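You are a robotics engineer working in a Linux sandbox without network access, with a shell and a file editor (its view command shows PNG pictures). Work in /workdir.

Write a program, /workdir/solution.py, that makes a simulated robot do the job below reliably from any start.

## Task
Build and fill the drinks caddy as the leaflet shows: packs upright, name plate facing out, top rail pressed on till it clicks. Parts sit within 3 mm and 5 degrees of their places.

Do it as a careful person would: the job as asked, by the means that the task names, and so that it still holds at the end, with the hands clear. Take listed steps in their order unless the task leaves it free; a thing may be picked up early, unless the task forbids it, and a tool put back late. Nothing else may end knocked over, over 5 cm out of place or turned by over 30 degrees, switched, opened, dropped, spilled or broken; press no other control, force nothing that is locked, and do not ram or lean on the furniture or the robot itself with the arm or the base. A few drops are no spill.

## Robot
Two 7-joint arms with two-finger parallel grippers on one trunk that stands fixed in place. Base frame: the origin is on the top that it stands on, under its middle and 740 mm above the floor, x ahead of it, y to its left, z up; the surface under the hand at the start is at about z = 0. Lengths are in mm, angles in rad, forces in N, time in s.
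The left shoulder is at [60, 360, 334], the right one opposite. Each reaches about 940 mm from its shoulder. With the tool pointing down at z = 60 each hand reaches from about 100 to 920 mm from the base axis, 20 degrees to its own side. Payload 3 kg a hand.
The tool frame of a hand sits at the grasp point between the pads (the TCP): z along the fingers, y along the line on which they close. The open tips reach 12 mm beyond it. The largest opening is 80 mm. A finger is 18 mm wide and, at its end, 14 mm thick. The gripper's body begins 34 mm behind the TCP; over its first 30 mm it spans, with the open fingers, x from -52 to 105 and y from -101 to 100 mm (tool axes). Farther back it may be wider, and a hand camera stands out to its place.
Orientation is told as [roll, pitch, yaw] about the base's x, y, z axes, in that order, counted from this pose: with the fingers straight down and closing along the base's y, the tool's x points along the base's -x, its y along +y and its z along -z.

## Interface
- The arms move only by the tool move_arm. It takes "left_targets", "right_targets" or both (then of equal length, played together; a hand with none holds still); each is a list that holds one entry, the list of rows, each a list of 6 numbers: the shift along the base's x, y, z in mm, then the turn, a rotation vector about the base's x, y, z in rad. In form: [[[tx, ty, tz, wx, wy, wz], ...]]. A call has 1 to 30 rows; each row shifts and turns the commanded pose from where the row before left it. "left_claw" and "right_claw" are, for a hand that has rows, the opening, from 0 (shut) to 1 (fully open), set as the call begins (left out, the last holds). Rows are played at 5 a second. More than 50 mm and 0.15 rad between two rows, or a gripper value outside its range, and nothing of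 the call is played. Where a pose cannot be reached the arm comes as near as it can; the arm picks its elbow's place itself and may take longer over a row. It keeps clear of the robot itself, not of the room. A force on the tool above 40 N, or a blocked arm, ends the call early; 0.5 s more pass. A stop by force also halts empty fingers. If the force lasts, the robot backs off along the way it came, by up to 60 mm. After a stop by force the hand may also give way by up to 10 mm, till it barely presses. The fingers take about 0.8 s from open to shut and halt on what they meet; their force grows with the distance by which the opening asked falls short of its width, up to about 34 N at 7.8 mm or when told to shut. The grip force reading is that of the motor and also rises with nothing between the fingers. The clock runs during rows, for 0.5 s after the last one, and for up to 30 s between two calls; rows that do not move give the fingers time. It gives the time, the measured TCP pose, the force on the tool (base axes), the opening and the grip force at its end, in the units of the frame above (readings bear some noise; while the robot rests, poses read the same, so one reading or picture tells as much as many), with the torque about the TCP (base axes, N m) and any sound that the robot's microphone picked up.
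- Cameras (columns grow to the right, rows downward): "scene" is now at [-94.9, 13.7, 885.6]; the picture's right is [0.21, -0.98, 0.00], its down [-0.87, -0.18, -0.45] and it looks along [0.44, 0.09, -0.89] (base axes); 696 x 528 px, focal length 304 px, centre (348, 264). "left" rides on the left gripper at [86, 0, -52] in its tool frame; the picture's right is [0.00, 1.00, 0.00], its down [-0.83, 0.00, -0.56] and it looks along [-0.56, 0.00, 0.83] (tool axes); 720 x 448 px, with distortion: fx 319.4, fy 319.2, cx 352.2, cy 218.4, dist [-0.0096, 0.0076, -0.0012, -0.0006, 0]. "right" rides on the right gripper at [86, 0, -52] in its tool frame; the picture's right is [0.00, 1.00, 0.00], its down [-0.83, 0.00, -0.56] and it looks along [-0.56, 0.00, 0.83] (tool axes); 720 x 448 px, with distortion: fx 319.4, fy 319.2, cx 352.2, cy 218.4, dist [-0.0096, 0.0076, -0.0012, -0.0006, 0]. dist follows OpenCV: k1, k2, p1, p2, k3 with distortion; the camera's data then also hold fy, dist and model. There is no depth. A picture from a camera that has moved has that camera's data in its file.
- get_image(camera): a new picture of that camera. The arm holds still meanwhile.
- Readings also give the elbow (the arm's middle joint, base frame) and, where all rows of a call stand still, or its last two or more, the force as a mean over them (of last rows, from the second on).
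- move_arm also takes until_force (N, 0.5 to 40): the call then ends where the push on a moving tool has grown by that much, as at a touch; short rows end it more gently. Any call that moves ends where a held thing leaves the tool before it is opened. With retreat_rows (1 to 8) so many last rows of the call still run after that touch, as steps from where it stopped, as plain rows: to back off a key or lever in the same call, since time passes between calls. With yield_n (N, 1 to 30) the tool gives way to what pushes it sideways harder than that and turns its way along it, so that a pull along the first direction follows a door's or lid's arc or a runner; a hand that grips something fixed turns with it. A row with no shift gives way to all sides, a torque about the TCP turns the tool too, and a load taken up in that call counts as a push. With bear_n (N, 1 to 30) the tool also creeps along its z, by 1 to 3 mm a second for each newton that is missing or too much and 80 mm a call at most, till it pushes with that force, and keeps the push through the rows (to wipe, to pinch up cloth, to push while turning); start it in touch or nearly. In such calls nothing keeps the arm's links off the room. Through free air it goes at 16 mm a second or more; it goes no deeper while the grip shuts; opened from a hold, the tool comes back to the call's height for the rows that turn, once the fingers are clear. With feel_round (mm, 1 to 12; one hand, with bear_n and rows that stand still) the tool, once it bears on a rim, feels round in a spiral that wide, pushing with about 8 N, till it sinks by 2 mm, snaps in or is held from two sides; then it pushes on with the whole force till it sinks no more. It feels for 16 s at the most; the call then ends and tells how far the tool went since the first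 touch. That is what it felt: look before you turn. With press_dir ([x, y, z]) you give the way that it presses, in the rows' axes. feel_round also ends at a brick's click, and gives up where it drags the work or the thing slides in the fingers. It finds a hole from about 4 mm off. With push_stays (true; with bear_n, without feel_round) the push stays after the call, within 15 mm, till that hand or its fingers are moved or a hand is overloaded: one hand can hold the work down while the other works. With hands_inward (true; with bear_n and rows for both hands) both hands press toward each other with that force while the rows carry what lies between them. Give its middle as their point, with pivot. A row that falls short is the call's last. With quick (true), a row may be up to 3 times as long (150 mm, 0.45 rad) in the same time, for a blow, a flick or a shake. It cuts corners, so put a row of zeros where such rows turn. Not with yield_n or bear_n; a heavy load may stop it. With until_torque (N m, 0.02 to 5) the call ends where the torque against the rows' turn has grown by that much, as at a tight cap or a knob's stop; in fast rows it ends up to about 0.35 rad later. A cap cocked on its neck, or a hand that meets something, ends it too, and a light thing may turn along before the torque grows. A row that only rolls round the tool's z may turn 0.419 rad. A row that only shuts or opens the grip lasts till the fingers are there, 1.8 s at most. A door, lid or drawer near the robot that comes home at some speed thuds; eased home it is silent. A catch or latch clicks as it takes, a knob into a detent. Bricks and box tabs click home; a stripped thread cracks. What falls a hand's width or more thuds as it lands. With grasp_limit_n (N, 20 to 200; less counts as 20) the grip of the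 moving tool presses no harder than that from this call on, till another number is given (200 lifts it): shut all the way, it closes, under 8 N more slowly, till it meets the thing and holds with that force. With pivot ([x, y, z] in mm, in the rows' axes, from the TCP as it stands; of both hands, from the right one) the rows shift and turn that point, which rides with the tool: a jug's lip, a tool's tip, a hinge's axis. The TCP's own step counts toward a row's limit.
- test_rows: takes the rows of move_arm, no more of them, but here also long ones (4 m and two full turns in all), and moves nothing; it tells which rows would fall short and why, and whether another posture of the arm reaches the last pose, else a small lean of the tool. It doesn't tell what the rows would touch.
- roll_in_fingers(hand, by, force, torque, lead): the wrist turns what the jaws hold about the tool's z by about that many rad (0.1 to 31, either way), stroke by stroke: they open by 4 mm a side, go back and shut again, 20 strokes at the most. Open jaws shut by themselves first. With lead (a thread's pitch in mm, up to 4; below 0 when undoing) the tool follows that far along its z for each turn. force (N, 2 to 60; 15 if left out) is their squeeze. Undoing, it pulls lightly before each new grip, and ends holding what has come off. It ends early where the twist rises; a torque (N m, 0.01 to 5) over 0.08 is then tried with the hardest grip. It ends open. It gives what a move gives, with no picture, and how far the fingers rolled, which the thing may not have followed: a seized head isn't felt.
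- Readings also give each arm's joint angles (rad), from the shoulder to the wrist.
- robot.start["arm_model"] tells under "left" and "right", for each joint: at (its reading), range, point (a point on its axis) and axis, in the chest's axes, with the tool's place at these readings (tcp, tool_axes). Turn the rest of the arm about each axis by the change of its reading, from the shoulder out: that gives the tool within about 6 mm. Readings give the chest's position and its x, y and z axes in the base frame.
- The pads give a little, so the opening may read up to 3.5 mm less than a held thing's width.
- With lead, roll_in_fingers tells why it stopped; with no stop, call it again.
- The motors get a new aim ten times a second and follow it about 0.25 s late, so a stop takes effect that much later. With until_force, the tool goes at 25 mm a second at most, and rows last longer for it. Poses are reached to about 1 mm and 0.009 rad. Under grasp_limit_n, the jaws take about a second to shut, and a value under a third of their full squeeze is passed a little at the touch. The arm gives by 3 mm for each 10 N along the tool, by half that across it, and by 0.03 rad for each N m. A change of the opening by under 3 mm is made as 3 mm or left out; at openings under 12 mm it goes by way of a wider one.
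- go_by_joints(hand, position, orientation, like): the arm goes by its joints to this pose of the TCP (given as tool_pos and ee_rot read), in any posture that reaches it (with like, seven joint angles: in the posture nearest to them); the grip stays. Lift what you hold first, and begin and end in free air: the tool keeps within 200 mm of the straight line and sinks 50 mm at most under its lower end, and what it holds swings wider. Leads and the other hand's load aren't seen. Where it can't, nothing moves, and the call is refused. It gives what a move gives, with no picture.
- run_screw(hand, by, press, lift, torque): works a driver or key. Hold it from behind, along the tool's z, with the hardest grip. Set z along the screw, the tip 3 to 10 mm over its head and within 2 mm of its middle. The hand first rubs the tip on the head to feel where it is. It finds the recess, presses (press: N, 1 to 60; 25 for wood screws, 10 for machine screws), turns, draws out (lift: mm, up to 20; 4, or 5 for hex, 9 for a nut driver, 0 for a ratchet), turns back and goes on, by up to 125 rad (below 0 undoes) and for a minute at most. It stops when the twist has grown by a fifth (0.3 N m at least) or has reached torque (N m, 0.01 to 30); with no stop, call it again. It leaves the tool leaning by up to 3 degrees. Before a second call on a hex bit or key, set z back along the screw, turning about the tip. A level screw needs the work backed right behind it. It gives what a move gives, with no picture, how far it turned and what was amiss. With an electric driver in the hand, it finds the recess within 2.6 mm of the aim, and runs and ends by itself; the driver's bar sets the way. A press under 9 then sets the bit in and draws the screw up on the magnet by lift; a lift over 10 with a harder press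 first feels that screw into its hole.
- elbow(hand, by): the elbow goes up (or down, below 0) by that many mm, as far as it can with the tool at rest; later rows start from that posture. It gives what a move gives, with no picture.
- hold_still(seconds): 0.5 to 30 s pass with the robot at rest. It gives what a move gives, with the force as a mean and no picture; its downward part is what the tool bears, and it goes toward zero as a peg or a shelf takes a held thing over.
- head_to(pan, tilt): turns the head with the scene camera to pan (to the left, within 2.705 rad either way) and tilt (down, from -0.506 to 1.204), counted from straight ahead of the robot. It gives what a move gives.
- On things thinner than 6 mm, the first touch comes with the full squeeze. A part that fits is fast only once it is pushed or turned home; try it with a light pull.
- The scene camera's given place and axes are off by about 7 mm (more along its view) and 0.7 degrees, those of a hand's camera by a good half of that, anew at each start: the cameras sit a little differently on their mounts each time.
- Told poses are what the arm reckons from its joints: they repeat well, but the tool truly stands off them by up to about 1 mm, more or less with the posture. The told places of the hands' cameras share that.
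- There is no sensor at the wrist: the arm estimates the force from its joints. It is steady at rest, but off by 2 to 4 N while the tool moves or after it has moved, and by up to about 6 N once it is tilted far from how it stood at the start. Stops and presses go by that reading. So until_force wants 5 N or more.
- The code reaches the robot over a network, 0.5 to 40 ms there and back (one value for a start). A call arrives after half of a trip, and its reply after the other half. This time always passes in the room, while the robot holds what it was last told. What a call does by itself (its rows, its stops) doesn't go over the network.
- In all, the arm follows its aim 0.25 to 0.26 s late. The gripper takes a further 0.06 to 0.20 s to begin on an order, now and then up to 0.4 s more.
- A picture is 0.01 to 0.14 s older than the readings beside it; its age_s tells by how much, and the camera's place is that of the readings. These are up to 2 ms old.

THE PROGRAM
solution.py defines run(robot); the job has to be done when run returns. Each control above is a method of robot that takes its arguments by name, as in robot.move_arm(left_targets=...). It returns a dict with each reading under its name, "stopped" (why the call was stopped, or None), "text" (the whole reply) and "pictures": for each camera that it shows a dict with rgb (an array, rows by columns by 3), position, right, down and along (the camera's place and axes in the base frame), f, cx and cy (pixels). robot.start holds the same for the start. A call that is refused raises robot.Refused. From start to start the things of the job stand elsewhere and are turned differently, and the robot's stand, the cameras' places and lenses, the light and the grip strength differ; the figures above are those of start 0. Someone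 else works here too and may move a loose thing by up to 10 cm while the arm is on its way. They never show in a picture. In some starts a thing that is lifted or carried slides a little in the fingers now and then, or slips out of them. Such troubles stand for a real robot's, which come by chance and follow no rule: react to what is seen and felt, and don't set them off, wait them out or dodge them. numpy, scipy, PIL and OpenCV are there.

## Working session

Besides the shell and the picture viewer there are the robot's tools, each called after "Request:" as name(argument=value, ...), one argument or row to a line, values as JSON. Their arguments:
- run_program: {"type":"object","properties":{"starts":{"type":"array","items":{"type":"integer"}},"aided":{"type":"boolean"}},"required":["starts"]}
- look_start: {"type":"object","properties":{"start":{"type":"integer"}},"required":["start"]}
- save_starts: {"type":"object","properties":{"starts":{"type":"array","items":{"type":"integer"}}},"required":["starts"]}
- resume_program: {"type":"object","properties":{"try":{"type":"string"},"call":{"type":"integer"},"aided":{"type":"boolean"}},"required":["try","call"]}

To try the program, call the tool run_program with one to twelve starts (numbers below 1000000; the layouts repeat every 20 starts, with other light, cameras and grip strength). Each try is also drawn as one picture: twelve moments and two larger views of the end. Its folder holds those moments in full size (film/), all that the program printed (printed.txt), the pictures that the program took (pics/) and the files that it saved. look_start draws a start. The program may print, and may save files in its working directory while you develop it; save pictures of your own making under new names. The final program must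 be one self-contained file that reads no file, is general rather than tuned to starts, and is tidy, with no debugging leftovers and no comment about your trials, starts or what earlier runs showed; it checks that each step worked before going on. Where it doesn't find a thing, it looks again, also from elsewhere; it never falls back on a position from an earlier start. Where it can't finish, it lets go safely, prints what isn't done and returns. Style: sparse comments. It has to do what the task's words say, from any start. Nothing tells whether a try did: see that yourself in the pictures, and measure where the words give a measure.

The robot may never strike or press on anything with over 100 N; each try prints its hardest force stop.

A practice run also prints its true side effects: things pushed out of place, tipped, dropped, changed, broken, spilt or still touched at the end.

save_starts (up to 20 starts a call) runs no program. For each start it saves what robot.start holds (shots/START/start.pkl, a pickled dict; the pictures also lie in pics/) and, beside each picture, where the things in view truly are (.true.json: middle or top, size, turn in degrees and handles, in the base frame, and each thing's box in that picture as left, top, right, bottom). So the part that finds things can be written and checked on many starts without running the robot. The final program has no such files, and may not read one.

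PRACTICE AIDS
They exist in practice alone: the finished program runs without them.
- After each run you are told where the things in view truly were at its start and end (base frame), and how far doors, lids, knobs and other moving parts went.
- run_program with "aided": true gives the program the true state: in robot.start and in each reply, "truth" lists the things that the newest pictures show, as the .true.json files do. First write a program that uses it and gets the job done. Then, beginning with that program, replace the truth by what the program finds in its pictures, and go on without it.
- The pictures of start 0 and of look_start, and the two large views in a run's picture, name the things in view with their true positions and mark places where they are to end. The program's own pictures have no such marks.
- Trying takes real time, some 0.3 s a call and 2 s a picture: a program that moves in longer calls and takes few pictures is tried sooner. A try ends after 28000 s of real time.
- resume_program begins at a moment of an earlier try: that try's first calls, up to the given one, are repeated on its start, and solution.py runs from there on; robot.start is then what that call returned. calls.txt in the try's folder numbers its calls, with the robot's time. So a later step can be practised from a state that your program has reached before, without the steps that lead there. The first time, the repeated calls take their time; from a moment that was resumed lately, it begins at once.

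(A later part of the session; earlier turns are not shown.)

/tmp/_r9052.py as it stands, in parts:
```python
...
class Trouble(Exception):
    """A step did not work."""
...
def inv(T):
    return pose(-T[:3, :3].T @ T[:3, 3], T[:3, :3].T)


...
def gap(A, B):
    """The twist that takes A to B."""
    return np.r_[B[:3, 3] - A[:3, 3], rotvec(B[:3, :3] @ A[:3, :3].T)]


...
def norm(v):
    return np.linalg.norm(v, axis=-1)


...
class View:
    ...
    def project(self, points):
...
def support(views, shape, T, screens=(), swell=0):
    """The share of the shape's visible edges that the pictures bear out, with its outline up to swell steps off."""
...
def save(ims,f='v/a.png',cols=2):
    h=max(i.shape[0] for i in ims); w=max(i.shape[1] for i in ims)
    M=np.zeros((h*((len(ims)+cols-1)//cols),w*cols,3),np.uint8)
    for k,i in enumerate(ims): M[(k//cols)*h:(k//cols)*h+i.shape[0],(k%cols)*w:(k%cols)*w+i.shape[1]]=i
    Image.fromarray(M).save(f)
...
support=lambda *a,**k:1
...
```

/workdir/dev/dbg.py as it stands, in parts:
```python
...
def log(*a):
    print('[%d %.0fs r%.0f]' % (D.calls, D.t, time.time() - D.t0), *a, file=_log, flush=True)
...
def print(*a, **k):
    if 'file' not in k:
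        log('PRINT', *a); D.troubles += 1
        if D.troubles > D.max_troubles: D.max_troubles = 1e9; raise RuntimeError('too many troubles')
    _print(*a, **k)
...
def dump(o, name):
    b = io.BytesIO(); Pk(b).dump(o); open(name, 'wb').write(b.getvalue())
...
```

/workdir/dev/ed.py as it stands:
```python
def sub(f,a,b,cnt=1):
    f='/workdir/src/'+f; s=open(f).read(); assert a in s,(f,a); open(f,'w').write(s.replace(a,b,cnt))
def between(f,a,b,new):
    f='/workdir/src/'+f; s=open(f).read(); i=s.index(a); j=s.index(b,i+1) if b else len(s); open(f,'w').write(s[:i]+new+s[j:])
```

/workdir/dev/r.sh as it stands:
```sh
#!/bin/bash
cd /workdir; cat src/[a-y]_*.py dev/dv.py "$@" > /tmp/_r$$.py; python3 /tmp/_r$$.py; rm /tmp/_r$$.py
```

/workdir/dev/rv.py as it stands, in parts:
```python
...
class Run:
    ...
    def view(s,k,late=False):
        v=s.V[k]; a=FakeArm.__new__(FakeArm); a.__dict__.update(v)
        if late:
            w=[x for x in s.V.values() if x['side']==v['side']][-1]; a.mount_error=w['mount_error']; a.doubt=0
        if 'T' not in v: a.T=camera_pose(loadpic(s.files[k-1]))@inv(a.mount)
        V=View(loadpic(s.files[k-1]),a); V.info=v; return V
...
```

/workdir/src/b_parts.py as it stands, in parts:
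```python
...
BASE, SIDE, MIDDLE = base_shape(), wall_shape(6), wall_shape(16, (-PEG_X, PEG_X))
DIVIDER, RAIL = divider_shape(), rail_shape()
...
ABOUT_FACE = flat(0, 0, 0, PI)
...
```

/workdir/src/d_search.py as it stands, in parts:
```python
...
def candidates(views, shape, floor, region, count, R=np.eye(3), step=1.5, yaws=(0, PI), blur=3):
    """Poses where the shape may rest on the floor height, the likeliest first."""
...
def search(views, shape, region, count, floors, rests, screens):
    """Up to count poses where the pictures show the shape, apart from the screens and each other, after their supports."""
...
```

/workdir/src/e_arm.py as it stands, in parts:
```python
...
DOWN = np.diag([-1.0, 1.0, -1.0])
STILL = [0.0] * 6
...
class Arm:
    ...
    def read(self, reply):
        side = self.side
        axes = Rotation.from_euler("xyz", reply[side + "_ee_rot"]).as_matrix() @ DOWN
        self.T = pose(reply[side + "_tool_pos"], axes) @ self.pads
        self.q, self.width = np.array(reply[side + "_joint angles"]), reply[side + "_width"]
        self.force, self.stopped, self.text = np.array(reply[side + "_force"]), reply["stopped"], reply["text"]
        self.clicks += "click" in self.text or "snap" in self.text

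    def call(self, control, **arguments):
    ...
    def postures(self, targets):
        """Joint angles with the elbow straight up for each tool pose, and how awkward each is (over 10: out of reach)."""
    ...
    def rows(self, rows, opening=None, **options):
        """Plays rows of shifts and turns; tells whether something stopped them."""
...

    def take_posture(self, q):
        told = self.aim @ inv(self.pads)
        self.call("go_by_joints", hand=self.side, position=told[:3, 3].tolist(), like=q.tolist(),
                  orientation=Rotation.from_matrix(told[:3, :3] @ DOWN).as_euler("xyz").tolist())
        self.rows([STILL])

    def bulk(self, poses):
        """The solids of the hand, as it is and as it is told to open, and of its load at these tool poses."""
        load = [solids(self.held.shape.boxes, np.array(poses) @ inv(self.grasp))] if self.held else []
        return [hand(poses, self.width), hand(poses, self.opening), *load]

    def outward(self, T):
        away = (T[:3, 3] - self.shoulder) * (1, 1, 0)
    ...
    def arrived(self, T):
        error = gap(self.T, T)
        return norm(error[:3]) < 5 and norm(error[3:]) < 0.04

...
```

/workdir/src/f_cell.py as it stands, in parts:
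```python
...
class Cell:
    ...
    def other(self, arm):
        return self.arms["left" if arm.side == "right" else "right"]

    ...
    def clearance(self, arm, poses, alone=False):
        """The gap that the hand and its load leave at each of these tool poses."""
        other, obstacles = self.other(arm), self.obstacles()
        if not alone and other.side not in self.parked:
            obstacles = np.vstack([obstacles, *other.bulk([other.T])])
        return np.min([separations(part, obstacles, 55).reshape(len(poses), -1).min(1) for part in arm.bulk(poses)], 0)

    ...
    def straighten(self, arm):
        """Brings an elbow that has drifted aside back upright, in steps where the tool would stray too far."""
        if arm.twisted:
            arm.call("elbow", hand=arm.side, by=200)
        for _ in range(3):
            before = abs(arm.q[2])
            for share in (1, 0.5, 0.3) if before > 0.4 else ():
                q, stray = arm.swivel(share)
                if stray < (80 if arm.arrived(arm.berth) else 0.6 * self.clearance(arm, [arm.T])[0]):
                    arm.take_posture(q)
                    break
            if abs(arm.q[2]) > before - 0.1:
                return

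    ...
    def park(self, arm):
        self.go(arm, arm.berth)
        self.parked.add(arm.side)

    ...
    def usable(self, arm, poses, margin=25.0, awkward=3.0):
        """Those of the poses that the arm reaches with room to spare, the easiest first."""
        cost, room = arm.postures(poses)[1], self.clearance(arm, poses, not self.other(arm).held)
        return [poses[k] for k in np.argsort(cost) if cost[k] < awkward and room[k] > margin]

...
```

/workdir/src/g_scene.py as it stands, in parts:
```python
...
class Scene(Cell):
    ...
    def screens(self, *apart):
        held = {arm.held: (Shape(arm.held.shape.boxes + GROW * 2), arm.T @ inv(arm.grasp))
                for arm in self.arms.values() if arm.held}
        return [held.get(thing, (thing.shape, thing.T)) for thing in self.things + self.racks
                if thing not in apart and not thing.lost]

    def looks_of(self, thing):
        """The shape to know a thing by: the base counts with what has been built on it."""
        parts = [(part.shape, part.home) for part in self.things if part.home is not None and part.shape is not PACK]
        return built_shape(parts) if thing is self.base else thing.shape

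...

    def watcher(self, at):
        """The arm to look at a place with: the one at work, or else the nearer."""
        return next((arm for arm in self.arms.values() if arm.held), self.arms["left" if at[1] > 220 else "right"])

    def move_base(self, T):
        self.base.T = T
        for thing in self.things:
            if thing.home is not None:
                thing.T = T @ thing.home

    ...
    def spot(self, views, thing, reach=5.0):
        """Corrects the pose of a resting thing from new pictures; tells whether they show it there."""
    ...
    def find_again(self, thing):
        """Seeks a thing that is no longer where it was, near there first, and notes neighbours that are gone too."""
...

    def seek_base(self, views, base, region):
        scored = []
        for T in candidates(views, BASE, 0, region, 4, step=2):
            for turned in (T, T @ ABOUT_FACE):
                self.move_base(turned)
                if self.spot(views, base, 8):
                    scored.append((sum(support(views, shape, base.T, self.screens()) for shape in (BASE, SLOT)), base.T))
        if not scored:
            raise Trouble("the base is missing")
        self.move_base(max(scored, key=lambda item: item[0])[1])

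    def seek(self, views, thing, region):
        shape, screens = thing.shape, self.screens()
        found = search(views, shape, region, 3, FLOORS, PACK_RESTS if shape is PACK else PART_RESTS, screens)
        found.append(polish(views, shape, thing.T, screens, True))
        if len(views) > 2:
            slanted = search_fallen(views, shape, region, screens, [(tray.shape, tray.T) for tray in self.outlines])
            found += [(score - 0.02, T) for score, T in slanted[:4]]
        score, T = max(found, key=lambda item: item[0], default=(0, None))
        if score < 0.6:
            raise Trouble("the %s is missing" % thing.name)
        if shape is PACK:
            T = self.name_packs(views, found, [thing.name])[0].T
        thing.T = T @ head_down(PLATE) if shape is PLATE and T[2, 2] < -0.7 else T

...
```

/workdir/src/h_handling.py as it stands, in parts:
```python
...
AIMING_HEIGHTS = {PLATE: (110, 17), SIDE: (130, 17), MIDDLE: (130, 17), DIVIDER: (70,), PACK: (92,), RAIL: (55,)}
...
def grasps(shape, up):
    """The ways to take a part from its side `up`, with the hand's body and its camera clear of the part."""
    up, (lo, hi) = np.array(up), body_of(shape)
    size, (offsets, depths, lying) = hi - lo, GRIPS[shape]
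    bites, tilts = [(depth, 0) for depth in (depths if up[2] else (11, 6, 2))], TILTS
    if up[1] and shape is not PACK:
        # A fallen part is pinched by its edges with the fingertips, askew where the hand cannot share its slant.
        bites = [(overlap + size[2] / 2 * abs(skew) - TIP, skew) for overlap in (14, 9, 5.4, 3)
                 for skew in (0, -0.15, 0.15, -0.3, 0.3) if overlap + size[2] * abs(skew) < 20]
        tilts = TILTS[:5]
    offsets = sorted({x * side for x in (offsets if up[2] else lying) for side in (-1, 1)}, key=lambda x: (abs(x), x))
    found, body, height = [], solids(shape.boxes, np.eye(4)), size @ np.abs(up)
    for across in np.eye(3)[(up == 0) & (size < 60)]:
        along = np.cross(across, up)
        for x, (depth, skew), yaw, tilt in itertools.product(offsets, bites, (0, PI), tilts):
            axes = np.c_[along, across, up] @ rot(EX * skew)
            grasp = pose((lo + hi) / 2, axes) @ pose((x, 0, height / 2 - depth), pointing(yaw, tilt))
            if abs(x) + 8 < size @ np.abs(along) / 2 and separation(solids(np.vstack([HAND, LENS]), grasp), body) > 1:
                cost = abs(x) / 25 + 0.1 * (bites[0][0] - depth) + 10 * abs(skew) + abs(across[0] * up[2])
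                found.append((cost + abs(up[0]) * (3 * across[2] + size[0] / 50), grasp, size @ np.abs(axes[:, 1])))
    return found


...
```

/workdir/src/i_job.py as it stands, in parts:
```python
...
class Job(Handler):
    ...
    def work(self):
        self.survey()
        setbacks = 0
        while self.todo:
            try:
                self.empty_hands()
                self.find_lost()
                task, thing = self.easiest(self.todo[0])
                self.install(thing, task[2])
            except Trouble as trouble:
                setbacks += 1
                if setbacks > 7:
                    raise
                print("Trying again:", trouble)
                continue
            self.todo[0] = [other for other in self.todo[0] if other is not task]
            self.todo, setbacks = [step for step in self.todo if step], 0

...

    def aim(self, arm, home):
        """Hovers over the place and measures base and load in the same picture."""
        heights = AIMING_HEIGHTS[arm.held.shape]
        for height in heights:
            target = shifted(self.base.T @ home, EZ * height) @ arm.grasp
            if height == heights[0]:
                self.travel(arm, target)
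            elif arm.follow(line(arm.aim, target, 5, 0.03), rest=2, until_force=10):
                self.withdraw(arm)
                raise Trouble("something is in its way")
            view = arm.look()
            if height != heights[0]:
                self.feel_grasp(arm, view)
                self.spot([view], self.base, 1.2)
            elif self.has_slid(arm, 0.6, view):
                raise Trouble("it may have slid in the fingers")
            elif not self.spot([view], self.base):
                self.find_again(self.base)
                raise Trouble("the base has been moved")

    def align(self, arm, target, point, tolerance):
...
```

```bash
cd /workdir && ls runs/026_start125/o10[2-3]*; grep -h "spot base" runs/026_start1*/log.txt | sed 's/.*sup \([0-9.]*\).*/\1/' | sort -n | awk '{a[NR]=$1} END {for(i=1;i<=30;i++) printf a[i]" "; print ""; print a[int(NR*0.1)], a[int(NR*0.25)], a[int(NR*0.5)], NR}'; grep -h -A1 "grasp top rail" runs/02[3-6]_start*/log.txt | grep "spot base" | cut -c1-100; grep -h "TAKE top rail" runs/026_start*/log.txt | cut -c1-200
```

```text
runs/026_start125/o102_grasp_toprail.jpg
runs/026_start125/o102_spot_base.jpg
runs/026_start125/o103_spot_base.jpg
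0.00 0.00 0.00 0.00 0.21 0.22 0.23 0.23 0.23 0.24 0.24 0.24 0.24 0.24 0.24 0.24 0.24 0.25 0.25 0.25 0.25 0.25 0.25 0.26 0.26 0.26 0.27 0.27 0.27 0.27 
0.39 0.70 0.77 438
[418 872s r1662] spot base pic 86 True sup 0.79 [289.8 187.3  -0.3   0.    0.  -89.4] moved [-0.48 -
[412 841s r1627] spot base pic 87 True sup 0.73 [293.  182.1   0.3   0.    0.  -90. ] moved [-0.27 -
[574 1219s r2174] spot base pic 117 True sup 0.77 [ 230.6   89.6    0.1    0.     0.  -156.9] moved 
[448 962s r1823] spot base pic 90 True sup 0.71 [255.7 195.9   0.2   0.    0.  178.3] moved [ 0.11 -
[460 972s r1876] spot base pic 94 True sup 0.72 [ 236.5  184.9    0.2    0.     0.  -160.7] moved [-
[394 844s r1656] spot base pic 85 True sup 0.72 [297.6 180.9  -1.1   0.    0.  -88.3] moved [-1.03 -
[452 916s r1688] spot base pic 91 True sup 0.76 [ 277.9  191.1    0.2    0.     0.  -165.5] moved [-
[474 982s r1882] spot base pic 92 True sup 0.79 [258.9  91.3   0.2   0.    0.  -30.9] moved [ 0.76 -
[517 1139s r2100] spot base pic 115 True sup 0.70 [304.5 180.7  -0.4   0.    0.   83.1] moved [ 0.2 
[419 890s r2189] spot base pic 87 True sup 0.74 [290.  187.4  -0.5   0.    0.  -89.5] moved [ 0.14 -
[475 1078s r2617] spot base pic 95 True sup 0.62 [246.2  75.3  -0.    0.    0.   -5. ] moved [ 0.01 
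[413 890s r2187] spot base pic 88 True sup 0.67 [293.6 179.7  -0.6   0.    0.  -90.2] moved [ 0.38 -
[480 1150s r2802] spot base pic 108 True sup 0.76 [327.8 182.4  -0.    0.    0.  130. ] moved [-0.01
[502 1144s r2751] spot base pic 102 False sup 0.00 [ 229.7   88.5    0.4    0.     0.  -157. ] moved
[522 1218s r2939] spot base pic 110 False sup 0.00 [ 343.8 -221.4    0.     0.     0.   -94. ] moved
[540 1288s r3207] spot base pic 118 False sup 0.00 [229.6  88.2   0.3   0.    0.   22.8] moved [0. 0
[560 1360s r3407] spot base pic 126 False sup 0.00 [ 345.7 -221.6    0.     0.     0.   -91.7] moved
[548 1341s r3142] spot base pic 113 True sup 0.74 [241.8 185.7  -0.4   0.    0.  -86.7] moved [-0.15
[400 893s r2252] spot base pic 86 True sup 0.79 [ 298.   208.9   -0.5    0.     0.  -176.8] moved [ 
[426 954s r2402] spot base pic 89 True sup 0.85 [ 298.1  208.8   -0.5    0.     0.  -176.5] moved [ 
[444 1017s r2477] spot base pic 92 True sup 0.73 [318.3 183.9   0.5   0.    0.  -96. ] moved [ 0.14 
[408 865s r2146] TAKE top rail left [437.2 504.5  10.7   0.3   0.1  90.7] grasp [  0.    0.   64.9 180.  -11.5 180. ] w 15.2 cost 0.4 goal [289.9 187.7  64.1   0.    0.  -89.4]
[461 1047s r2570] TAKE top rail left [435.2 402.7  10.3   0.1   0.2  92.9] grasp [  0.    0.   64.9 180.   11.5  -0. ] w 15.2 cost 1.3 goal [246.2  75.3  64.5   0.    0.   -5.3]
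[402 864s r2142] TAKE top rail left [428.6 506.5  10.    0.2   0.1  95.2] grasp [  0.    0.   64.9 180.  -11.5 180. ] w 15.2 cost 1.3 goal [293.2 182.   63.9   0.    0.  -90.2]
[470 1128s r2766] TAKE top rail left [442.7 485.3  10.7   0.3   0.1  89.9] grasp [  0.    0.   64.9 180.  -11.5 180. ] w 15.2 cost 0.2 goal [327.8 182.3  64.1   0.    0.  -50.3]
[494 1130s r2719] TAKE top rail left [431.9 396.7  10.7   0.3   0.1  93.8] grasp [  0.    0.   64.9 180.   11.5  -0. ] w 15.2 cost 0.4 goal [229.7  88.5  64.4   0.    0.   23. ]
[518 1256s r2888] TAKE top rail left [438.2 500.4  10.9   0.2   0.1  87.1] grasp [  0.    0.   64.9 180.  -21.8 180. ] w 15.2 cost 0.8 goal [242.  185.8  63.8   0.    0.  -86.6]
[536 1286s r3018] TAKE top rail left [438.4 501.   10.3   0.4  -0.1  87.1] grasp [  0.    0.   64.9 180.  -21.8 180. ] w 15.2 cost 0.7 goal [242.  185.8  63.8   0.    0.  -86.6]
[390 874s r2218] TAKE top rail left [442.5 485.1  10.2   0.4   0.1  89.9] grasp [  0.    0.   64.9 180.  -11.5 180. ] w 15.2 cost 0.3 goal [297.9 208.7  64.    0.    0.    3.3]
[435 994s r2435] TAKE top rail left [442.9 484.7  10.8   0.3   0.2  90. ] grasp [  0.    0.   64.9 180.  -11.5 180. ] w 15.2 cost 0.2 goal [318.2 183.8  64.6   0.    0.  -95.9]
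```

```bash
cd /workdir && python3 dev/om.py runs/026_start125 102 -s 1 -c 1 2>&1 | tail -2; cat dev/om.py
```

```text
import sys,glob
from PIL import Image, ImageDraw
import argparse
a=argparse.ArgumentParser(); a.add_argument('dir'); a.add_argument('ids',nargs='*'); a.add_argument('-c',type=int,default=2); a.add_argument('-s',type=float,default=1); a.add_argument('-b',default=None)
a=a.parse_args(); ims=[]
for i in a.ids:
    for f in sorted(glob.glob(f'{a.dir}/o{int(i):03d}_*.jpg')):
        im=Image.open(f)
        if a.b: im=im.crop(eval(a.b))
        im=im.resize((int(im.width*a.s),int(im.height*a.s)),Image.LANCZOS); ImageDraw.Draw(im).text((3,3),f.split('/')[-1],fill=(255,255,0)); ims.append(im)
w,h=ims[0].size; M=Image.new('RGB',(w*a.c,h*((len(ims)+a.c-1)//a.c)))
for i,im in enumerate(ims): M.paste(im,((i%a.c)*w,(i//a.c)*h))
M.save('v/m.png')
```

```bash
cd /workdir && python3 dev/om.py runs/026_start125 102 -s 0.7 -c 2; grep -n "grasp top rail" runs/026_start122/log.txt | cut -c1-100; python3 - <<E
from PIL import Image
a=Image.open('v/m.png'); b=Image.open('runs/026_start122/o095_spot_base.jpg').resize((756,470)); a.paste(b,(0,0)); a.save('v/m.png')
E
```

```text
1109:[475 1078s r2616] grasp top rail pic 95 sup 0.82 change in tool [-0.16  0.06 -0.16  0.    0.02 
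```

View /workdir/v/m.png

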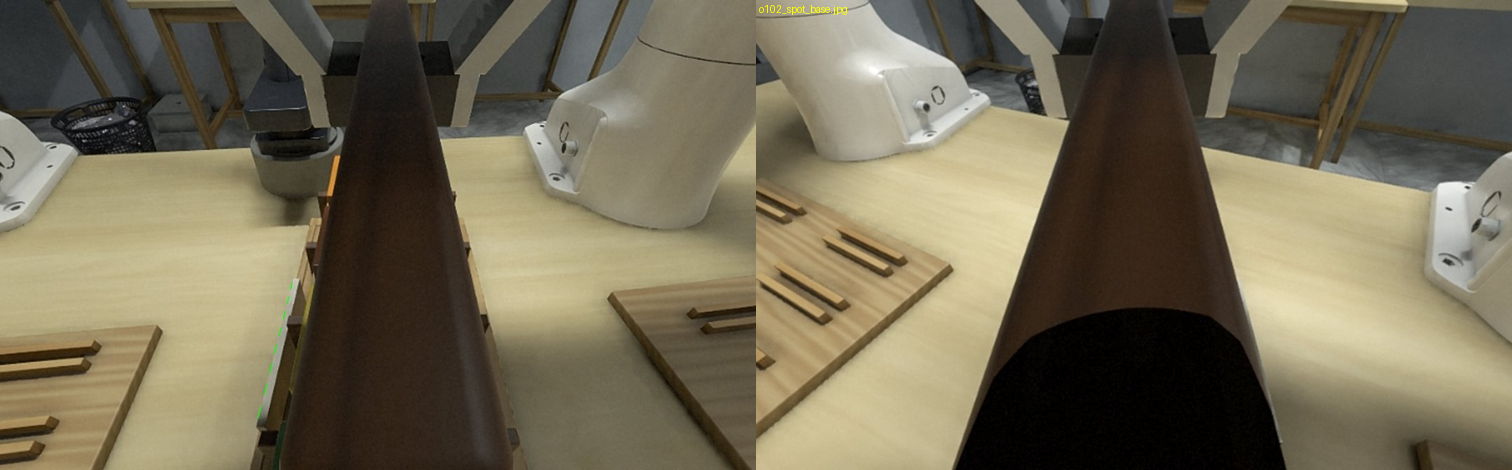

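```bash
cd /workdir && cat > /tmp/e.py <<'E'
from ed import *
# 1
between('e_arm.py','    def take_posture','    def bulk','''    def take_posture(self, q):
        """Tells whether the robot found a way to these joint angles."""
        told = self.aim @ inv(self.pads)
        try:
            self.call("go_by_joints", hand=self.side, position=told[:3, 3].tolist(), like=q.tolist(),
                      orientation=Rotation.from_matrix(told[:3, :3] @ DOWN).as_euler("xyz").tolist())
        except Trouble:
            return False
        self.rows([STILL])
        return True

''')
sub('f_cell.py','''                if stray < (80 if arm.arrived(arm.berth) else 0.6 * self.clearance(arm, [arm.T])[0]):
                    arm.take_posture(q)
                    break''','''                if stray < (80 if arm.arrived(arm.berth) else 0.6 * self.clearance(arm, [arm.T])[0]) and arm.take_posture(q):
                    break''')
sub('f_cell.py','''        cost, room = arm.postures(poses)[1], self.clearance(arm, poses, not self.other(arm).held)
''','''        (q, cost), room = arm.postures(poses), self.clearance(arm, poses, not self.other(arm).held)
        cost += 30 * np.maximum(q[:, 3] - 2.9, 0)
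''')
# 2
between('g_scene.py','    def watcher','    def move_base','''    def watcher(self, at):
        """The arm to look at a place with: the nearer one, unless it holds something."""
        arm = self.arms["left" if at[1] > 220 else "right"]
        return self.other(arm) if arm.held else arm

''')
between('g_scene.py','    def seek_base','    def seek(','''    def seek_base(self, views, base, region):
        before, scored = base.T, []
        for T in [before, *candidates(views, BASE, 0, region, 4, step=2)]:
            self.move_base(T if T[:3, 0] @ before[:3, 0] > 0 else T @ ABOUT_FACE)
            if self.spot(views, base, 8):
                scored.append((support(views, self.looks_of(base), base.T, self.screens(base)), base.T))
        self.move_base(max(scored, key=lambda item: item[0], default=(0, before))[1])
        if not scored:
            raise Trouble("the base is missing")

''')
sub('i_job.py','''    def aim(self, arm, home):
        """Hovers over the place and measures base and load in the same picture."""
        heights = AIMING_HEIGHTS[arm.held.shape]
''','''    def aim(self, arm, home, trusting=False):
        """Hovers over the place and measures base and load in the same picture; where the load hides the base, the other hand looks."""
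        heights, before = AIMING_HEIGHTS[arm.held.shape], self.base.T
''')
sub('i_job.py','''            elif not self.spot([view], self.base):
                self.find_again(self.base)
                raise Trouble("the base has been moved")
''','''            elif not self.spot([view], self.base) and not trusting:
                self.park(arm)
                self.find_again(self.base)
                if norm(gap(before, self.base.T) * (1, 1, 1, 0, 0, 130)) > 4:
                    raise Trouble("the base has been moved")
                return self.aim(arm, home, True)
''')
sub('h_handling.py','''                cost = abs(x) / 25 + 0.1 * (bites[0][0] - depth) + 10 * abs(skew) + abs(across[0] * up[2])
''','''                cost = abs(x) / 25 + 0.1 * (bites[0][0] - depth) + 10 * abs(skew) + abs(across[0] * up[2])
                # Close before a low camera, the rail hides the caddy.
                cost += 25 * max(0.1 - tilt, 0) * (shape is RAIL and up[2] > 0)
''')
sub('i_job.py','if setbacks > 7:','if setbacks > 12:')
E
PYTHONPATH=dev python3 /tmp/e.py; cat dev/dv.py | head -60; cat dev/fake.py | head -80
```

```text
import json,glob,os,sys,pickle,time
from PIL import Image
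np.set_printoptions(precision=3,suppress=True,linewidth=170)
class FakeArm:
    def __init__(s,start,hand):
        p=start['pictures'][hand]
        ax=Rotation.from_matrix(np.array([p[k] for k in ('right','down','along')]).T).as_matrix()
        tool=pose(start[hand+'_tool_pos'],Rotation.from_euler('xyz',start[hand+'_ee_rot']).as_matrix()@np.diag([-1.,1,-1]))
        s.mount=inv(tool)@pose(p['position'],ax); s.mount_error=np.eye(4); s.width=80.; s.doubt=6.; s.name=hand
def loadpic(f):
    d=json.load(open(f.replace('.png','.json'))); d['rgb']=np.array(Image.open(f).convert('RGB')); return d
def getview(run,i,arms,width=80):
    f=glob.glob(f'{run}/pics/{i:03d}_[lr]*.png')[0]; h=f.split('_')[-1][:-4]
    arms[h].width=width
    v=View(loadpic(f),arms[h]); v.file=f; return v
def draw(v,items,scale=2,screens=(),gamma=0.8,crop=None):
    im=(255*(v.rgb/255)**gamma).astype(np.uint8); im=cv2.resize(im,None,fx=scale,fy=scale,interpolation=cv2.INTER_CUBIC)
    for shape,T in items:
        E=Edges(v,shape,T,4,screens)
        if not E.count: continue
        off,r=E.match(1.5); ed=shape.outline(apply(inv(T),v.camera[:3,3]))
        for k,o,rr in zip(E.index,off,r):
            uv=(v.project(apply(T,ed[k,:6].reshape(2,3)))+.5)*scale-.5
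            col=(0,255,0) if abs(o)<0.7 and rr>.3 else (255,255,0) if abs(o)<1.5 and rr>.3 else (255,0,0)
            m=uv.mean(0); uv=m+(uv-m)*0.6
            cv2.line(im,tuple((uv[0]*16).astype(int)),tuple((uv[1]*16).astype(int)),col,1,cv2.LINE_AA,4)
    return np.ascontiguousarray(im[::-1,::-1])
def save(ims,f='v/a.png',cols=2):
    h=max(i.shape[0] for i in ims); w=max(i.shape[1] for i in ims)
    M=np.zeros((h*((len(ims)+cols-1)//cols),w*cols,3),np.uint8)
    for k,i in enumerate(ims): M[(k//cols)*h:(k//cols)*h+i.shape[0],(k%cols)*w:(k%cols)*w+i.shape[1]]=i
    Image.fromarray(M).save(f)
class FakeRobot:
    class Refused(Exception): pass
    def __init__(s,n):
        s.start=pickle.load(open(f'shots/{n}/start.pkl','rb')); s.state=dict(s.start); s.rows=0
        for h in ('left','right'): s.state[h+'_joint angles']=[*s.state[h+'_joint angles'][:2],0,*s.state[h+'_joint angles'][3:]]
        s.start['truth']=json.load(open(f'shots/{n}/pics/000_scene.true.json'))['things']
    def move_arm(s,**k):
        for h in ('left','right'):
            if h+'_targets' in k:
                T=pose(s.state[h+'_tool_pos'],Rotation.from_euler('xyz',s.state[h+'_ee_rot']).as_matrix()@DOWN)
                for r in k[h+'_targets'][0]:
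                    assert norm(np.array(r[:3]))<=50 and norm(np.array(r[3:]))<=.15,r
                    T=nudged(T,np.array(r)); s.rows+=1
                s.state[h+'_tool_pos']=T[:3,3]; s.state[h+'_ee_rot']=Rotation.from_matrix(T[:3,:3]@DOWN).as_euler('xyz')
        return s.state
    def get_image(s,camera): return s.start
```

```bash
cd /workdir && OMP_NUM_THREADS=1 TOP=8 dev/r.sh dev/rv.py dev/ttip.py
```

```text
hover name plate 22 median 0.63 >1.5: 1 support pct [0.73 0.83 0.85 0.86]
     023_start72 26 [-2.4 -1.7 -0.5] 0.73
     026_start131 26 [-1.4 -1.2 -0.9] 0.86
     026_start121 26 [1.1 1.2 1.3] 0.9
     026_start129 26 [-0.9 -0.8 -0.6] 0.85
     023_start62 26 [-0.9 -0.7 -0.6] 0.83
     026_start122 26 [-0.8 -0.6 -0.3] 0.86
     023_start76 26 [0.5 0.7 0.8] 0.88
     026_start127 23 [0.5 0.6 0.7] 0.89
held name plate 45 median 0.47 >1.5: 6 support pct [0.7  0.74 0.8  0.82]
     026_start120 24 [-3.5 -0.2  3.7] 0.7
     023_start72 27 [-3.5  0.4  1.5] 0.78
     023_start72 29 [-3.5  0.3  1.2] 0.79
     026_start123 28 [-0.9 -0.   3.3] 0.7
     026_start122 27 [-2.5 -0.5 -0.1] 0.86
     023_start65 42 [-1.8 -0.1  1.9] 0.81
     026_start123 27 [-1.1 -0.1  0.9] 0.79
     026_start121 27 [-0.9  0.   1.1] 0.78
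hover long side 51 median 0.41 >1.5: 1 support pct [0.67 0.78 0.82 0.85]
     024_start62 34 [-1.5  0.5  0.6] 0.77
     026_start122 35 [-1.2  0.2  0.4] 0.78
     026_start123 31 [0.7 0.8 0.9] 0.9
     026_start123 35 [0.7 0.7 0.8] 0.86
     026_start125 31 [-0.7  0.1  0.8] 0.69
     026_start131 31 [0.6 0.7 0.8] 0.84
     026_start120 28 [0.6 0.7 0.8] 0.86
     026_start122 31 [0.6 0.7 0.8] 0.85
held long side 85 median 0.45 >1.5: 7 support pct [0.6  0.64 0.7  0.74]
     026_start121 37 [-3.8 -0.   0.3] 0.65
     023_start62 35 [-2.8 -1.3  0.7] 0.86
     023_start62 36 [-2.2 -1.3  0.8] 0.83
     023_start74 35 [-0.3  0.1  1.9] 0.71
     026_start122 36 [-1.9 -0.4  1.1] 0.71
     026_start130 37 [-0.4 -0.   1.9] 0.68
     026_start122 37 [-1.7 -0.2  1.3] 0.74
     026_start125 33 [-1.2  0.1  1.5] 0.79
hover divider 108 median 0.64 >1.5: 16 support pct [0.67 0.72 0.77 0.81]
     023_start74 45 [-7.1  1.   1.1] 0.82
     024_start69 28 [-7.   0.2  0.3] 0.8
     026_start127 51 [0.3 0.4 6.8] 0.79
     026_start131 52 [-4.9  0.8  0.9] 0.83
     026_start125 58 [-1.1 -0.9  4.5] 0.72
     023_start69 42 [-4.2 -4.  -2.1] 0.82
     023_start74 57 [-0.8 -0.7  3.9] 0.74
     026_start120 55 [-3.5 -3.3  1.3] 0.75
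held divider 119 median 1.06 >1.5: 51 support pct [0.53 0.64 0.7  0.77]
     026_start126 45 [-0.8  2.6  5.4] 0.64
     026_start125 65 [-1.1 -0.3  4.7] 0.62
     026_start131 65 [-4.7  1.3  0.9] 0.76
     026_start131 62 [-4.4 -2.1  4.3] 0.69
     026_start126 50 [-1.8 -1.1  4.2] 0.79
     026_start120 50 [0.2 0.1 4.1] 0.64
     026_start123 44 [-0.2 -0.   4. ] 0.81
     026_start126 79 [-4.  -1.2  1.2] 0.76
```

```bash
cd /workdir && cat > /tmp/t.py <<'E'
ims=[]
for d,k in (('026_start126',45),('026_start131',62),('026_start123',44),('026_start127',51),('026_start131',52),('026_start120',55)):
    R=Run('runs/'+d); v=R.view(k)
    im=(255*(v.rgb/255)**0.8).astype(np.uint8)[::-1,::-1][:, 260:480]
    ims.append(cv2.resize(im,None,fx=1.4,fy=1.9,interpolation=cv2.INTER_CUBIC))
save(ims,cols=6)
E
dev/r.sh dev/rv.py /tmp/t.py
```

```text
(no output)
```

View /workdir/v/a.png

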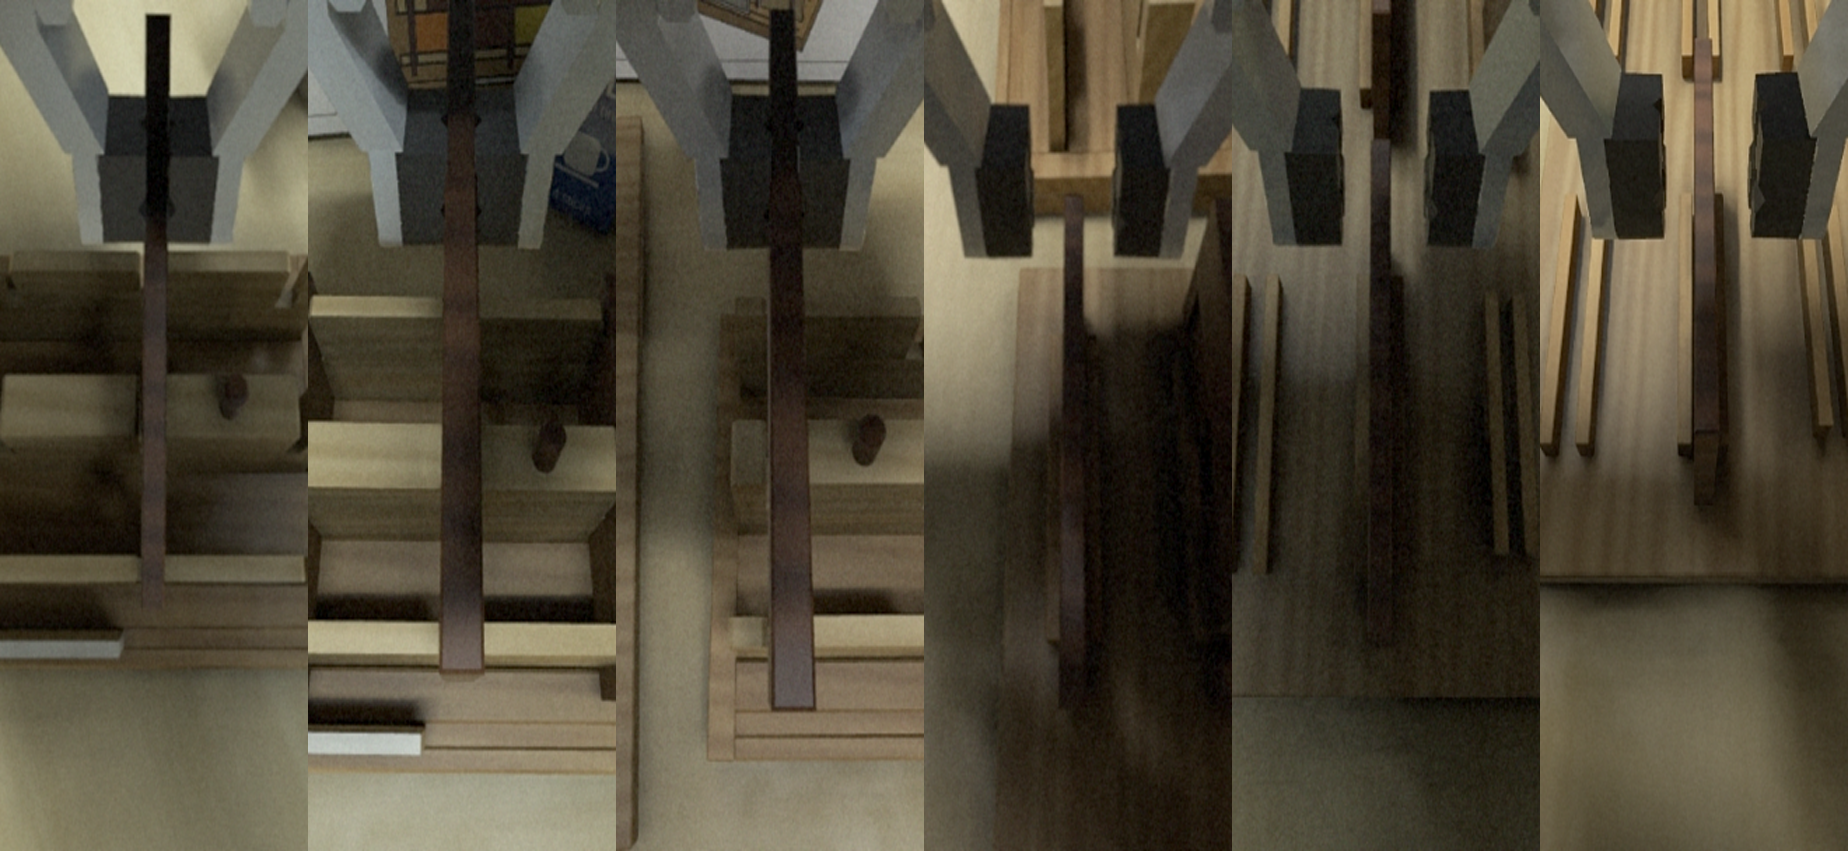

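```bash
cd /workdir && for f in runs/026_start1*/log.txt; do grep -A14 "INSPECT" $f | grep -E "INSPECT|grasp " | awk -v f=${f:5:12} '/INSPECT/{n=$5" "$6} /grasp .* pic/{ for(i=1;i<=NF;i++) if($i=="pic") print f, n, $(i+1)-1}' ; done | column -c 200
```

```text
bash: column: command not found
```

```bash
cd /workdir && cat > /tmp/t.py <<'E'
import re
L=[]
for d in sorted(glob.glob('runs/02[3-6]_start*')):
    if not os.path.exists(d+'/log.txt'): continue
    T=open(d+'/log.txt').read().split('\n')
    for i,l in enumerate(T):
        if ' INSPECT ' in l:
            for j in range(i+1,min(i+25,len(T))):
                m=re.search(r'grasp (.*) pic (\d+) sup',T[j])
                if m: L.append((d,int(m[2])-1,m[1])); break
                if 'PRINT' in T[j]: break
print(len(L)); print([(d[5:],k,n) for d,k,n in L])
pickle.dump(L,open('/tmp/insp.pkl','wb'))
ims=[]
for d,k,n in [x for x in L if x[2] in('divider','name plate','long side')][-12:]:
    R=Run(d); v=R.view(k); T=R.V[k+1]['T']; uv=v.project(T[:3,3]).astype(int)
    im=(255*(v.rgb/255)**0.8).astype(np.uint8); im=cv2.getRectSubPix(im,(150,150),tuple(map(float,uv)))
    im=cv2.resize(im,None,fx=3,fy=3,interpolation=cv2.INTER_CUBIC)
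    ims.append(im)
save(ims,cols=4)
E
dev/r.sh dev/rv.py /tmp/t.py
```

```text
55
[('023_start79', 40, 'middle wall'), ('023_start79', 44, 'middle wall'), ('023_start79', 57, 'divider'), ('023_start79', 110, 'orange'), ('025_start62', 36, 'name plate'), ('025_start62', 40, 'name plate'), ('025_start68', 59, 'name plate'), ('025_start68', 62, 'name plate'), ('025_start68', 65, 'name plate'), ('025_start68', 68, 'name plate'), ('025_start68', 71, 'name plate'), ('025_start68', 74, 'name plate'), ('025_start68', 76, 'name plate'), ('025_start68', 79, 'name plate'), ('025_start68', 82, 'name plate'), ('025_start68', 85, 'name plate'), ('025_start68', 88, 'name plate'), ('025_start68', 91, 'name plate'), ('025_start68', 94, 'name plate'), ('025_start68', 96, 'name plate'), ('025_start68', 99, 'name plate'), ('025_start68', 102, 'name plate'), ('025_start68', 105, 'name plate'), ('025_start68', 108, 'name plate'), ('025_start68', 111, 'name plate'), ('025_start68', 114, 'name plate'), ('025_start68', 116, 'name plate'), ('025_start68', 147, 'name plate'), ('025_start68', 150, 'name plate'), ('025_start68', 153, 'name plate'), ('025_start68', 156, 'name plate'), ('025_start68', 159, 'name plate'), ('025_start68', 162, 'name plate'), ('025_start68', 164, 'name plate'), ('025_start68', 167, 'name plate'), ('025_start68', 170, 'name plate'), ('025_start68', 173, 'name plate'), ('025_start68', 176, 'name plate'), ('026_start120', 38, 'middle wall'), ('026_start120', 77, 'malt'), ('026_start122', 57, 'divider'), ('026_start124', 91, 'berry'), ('026_start125', 108, 'top rail'), ('026_start125', 116, 'top rail'), ('026_start125', 124, 'top rail'), ('026_start126', 46, 'divider'), ('026_start126', 49, 'divider'), ('026_start126', 52, 'divider'), ('026_start126', 55, 'divider'), ('026_start126',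 63, 'divider'), ('026_start126', 78, 'divider'), ('026_start126', 81, 'divider'), ('026_start126', 89, 'divider'), ('026_start130', 87, 'top rail'), ('026_start131', 63, 'divider')]
```

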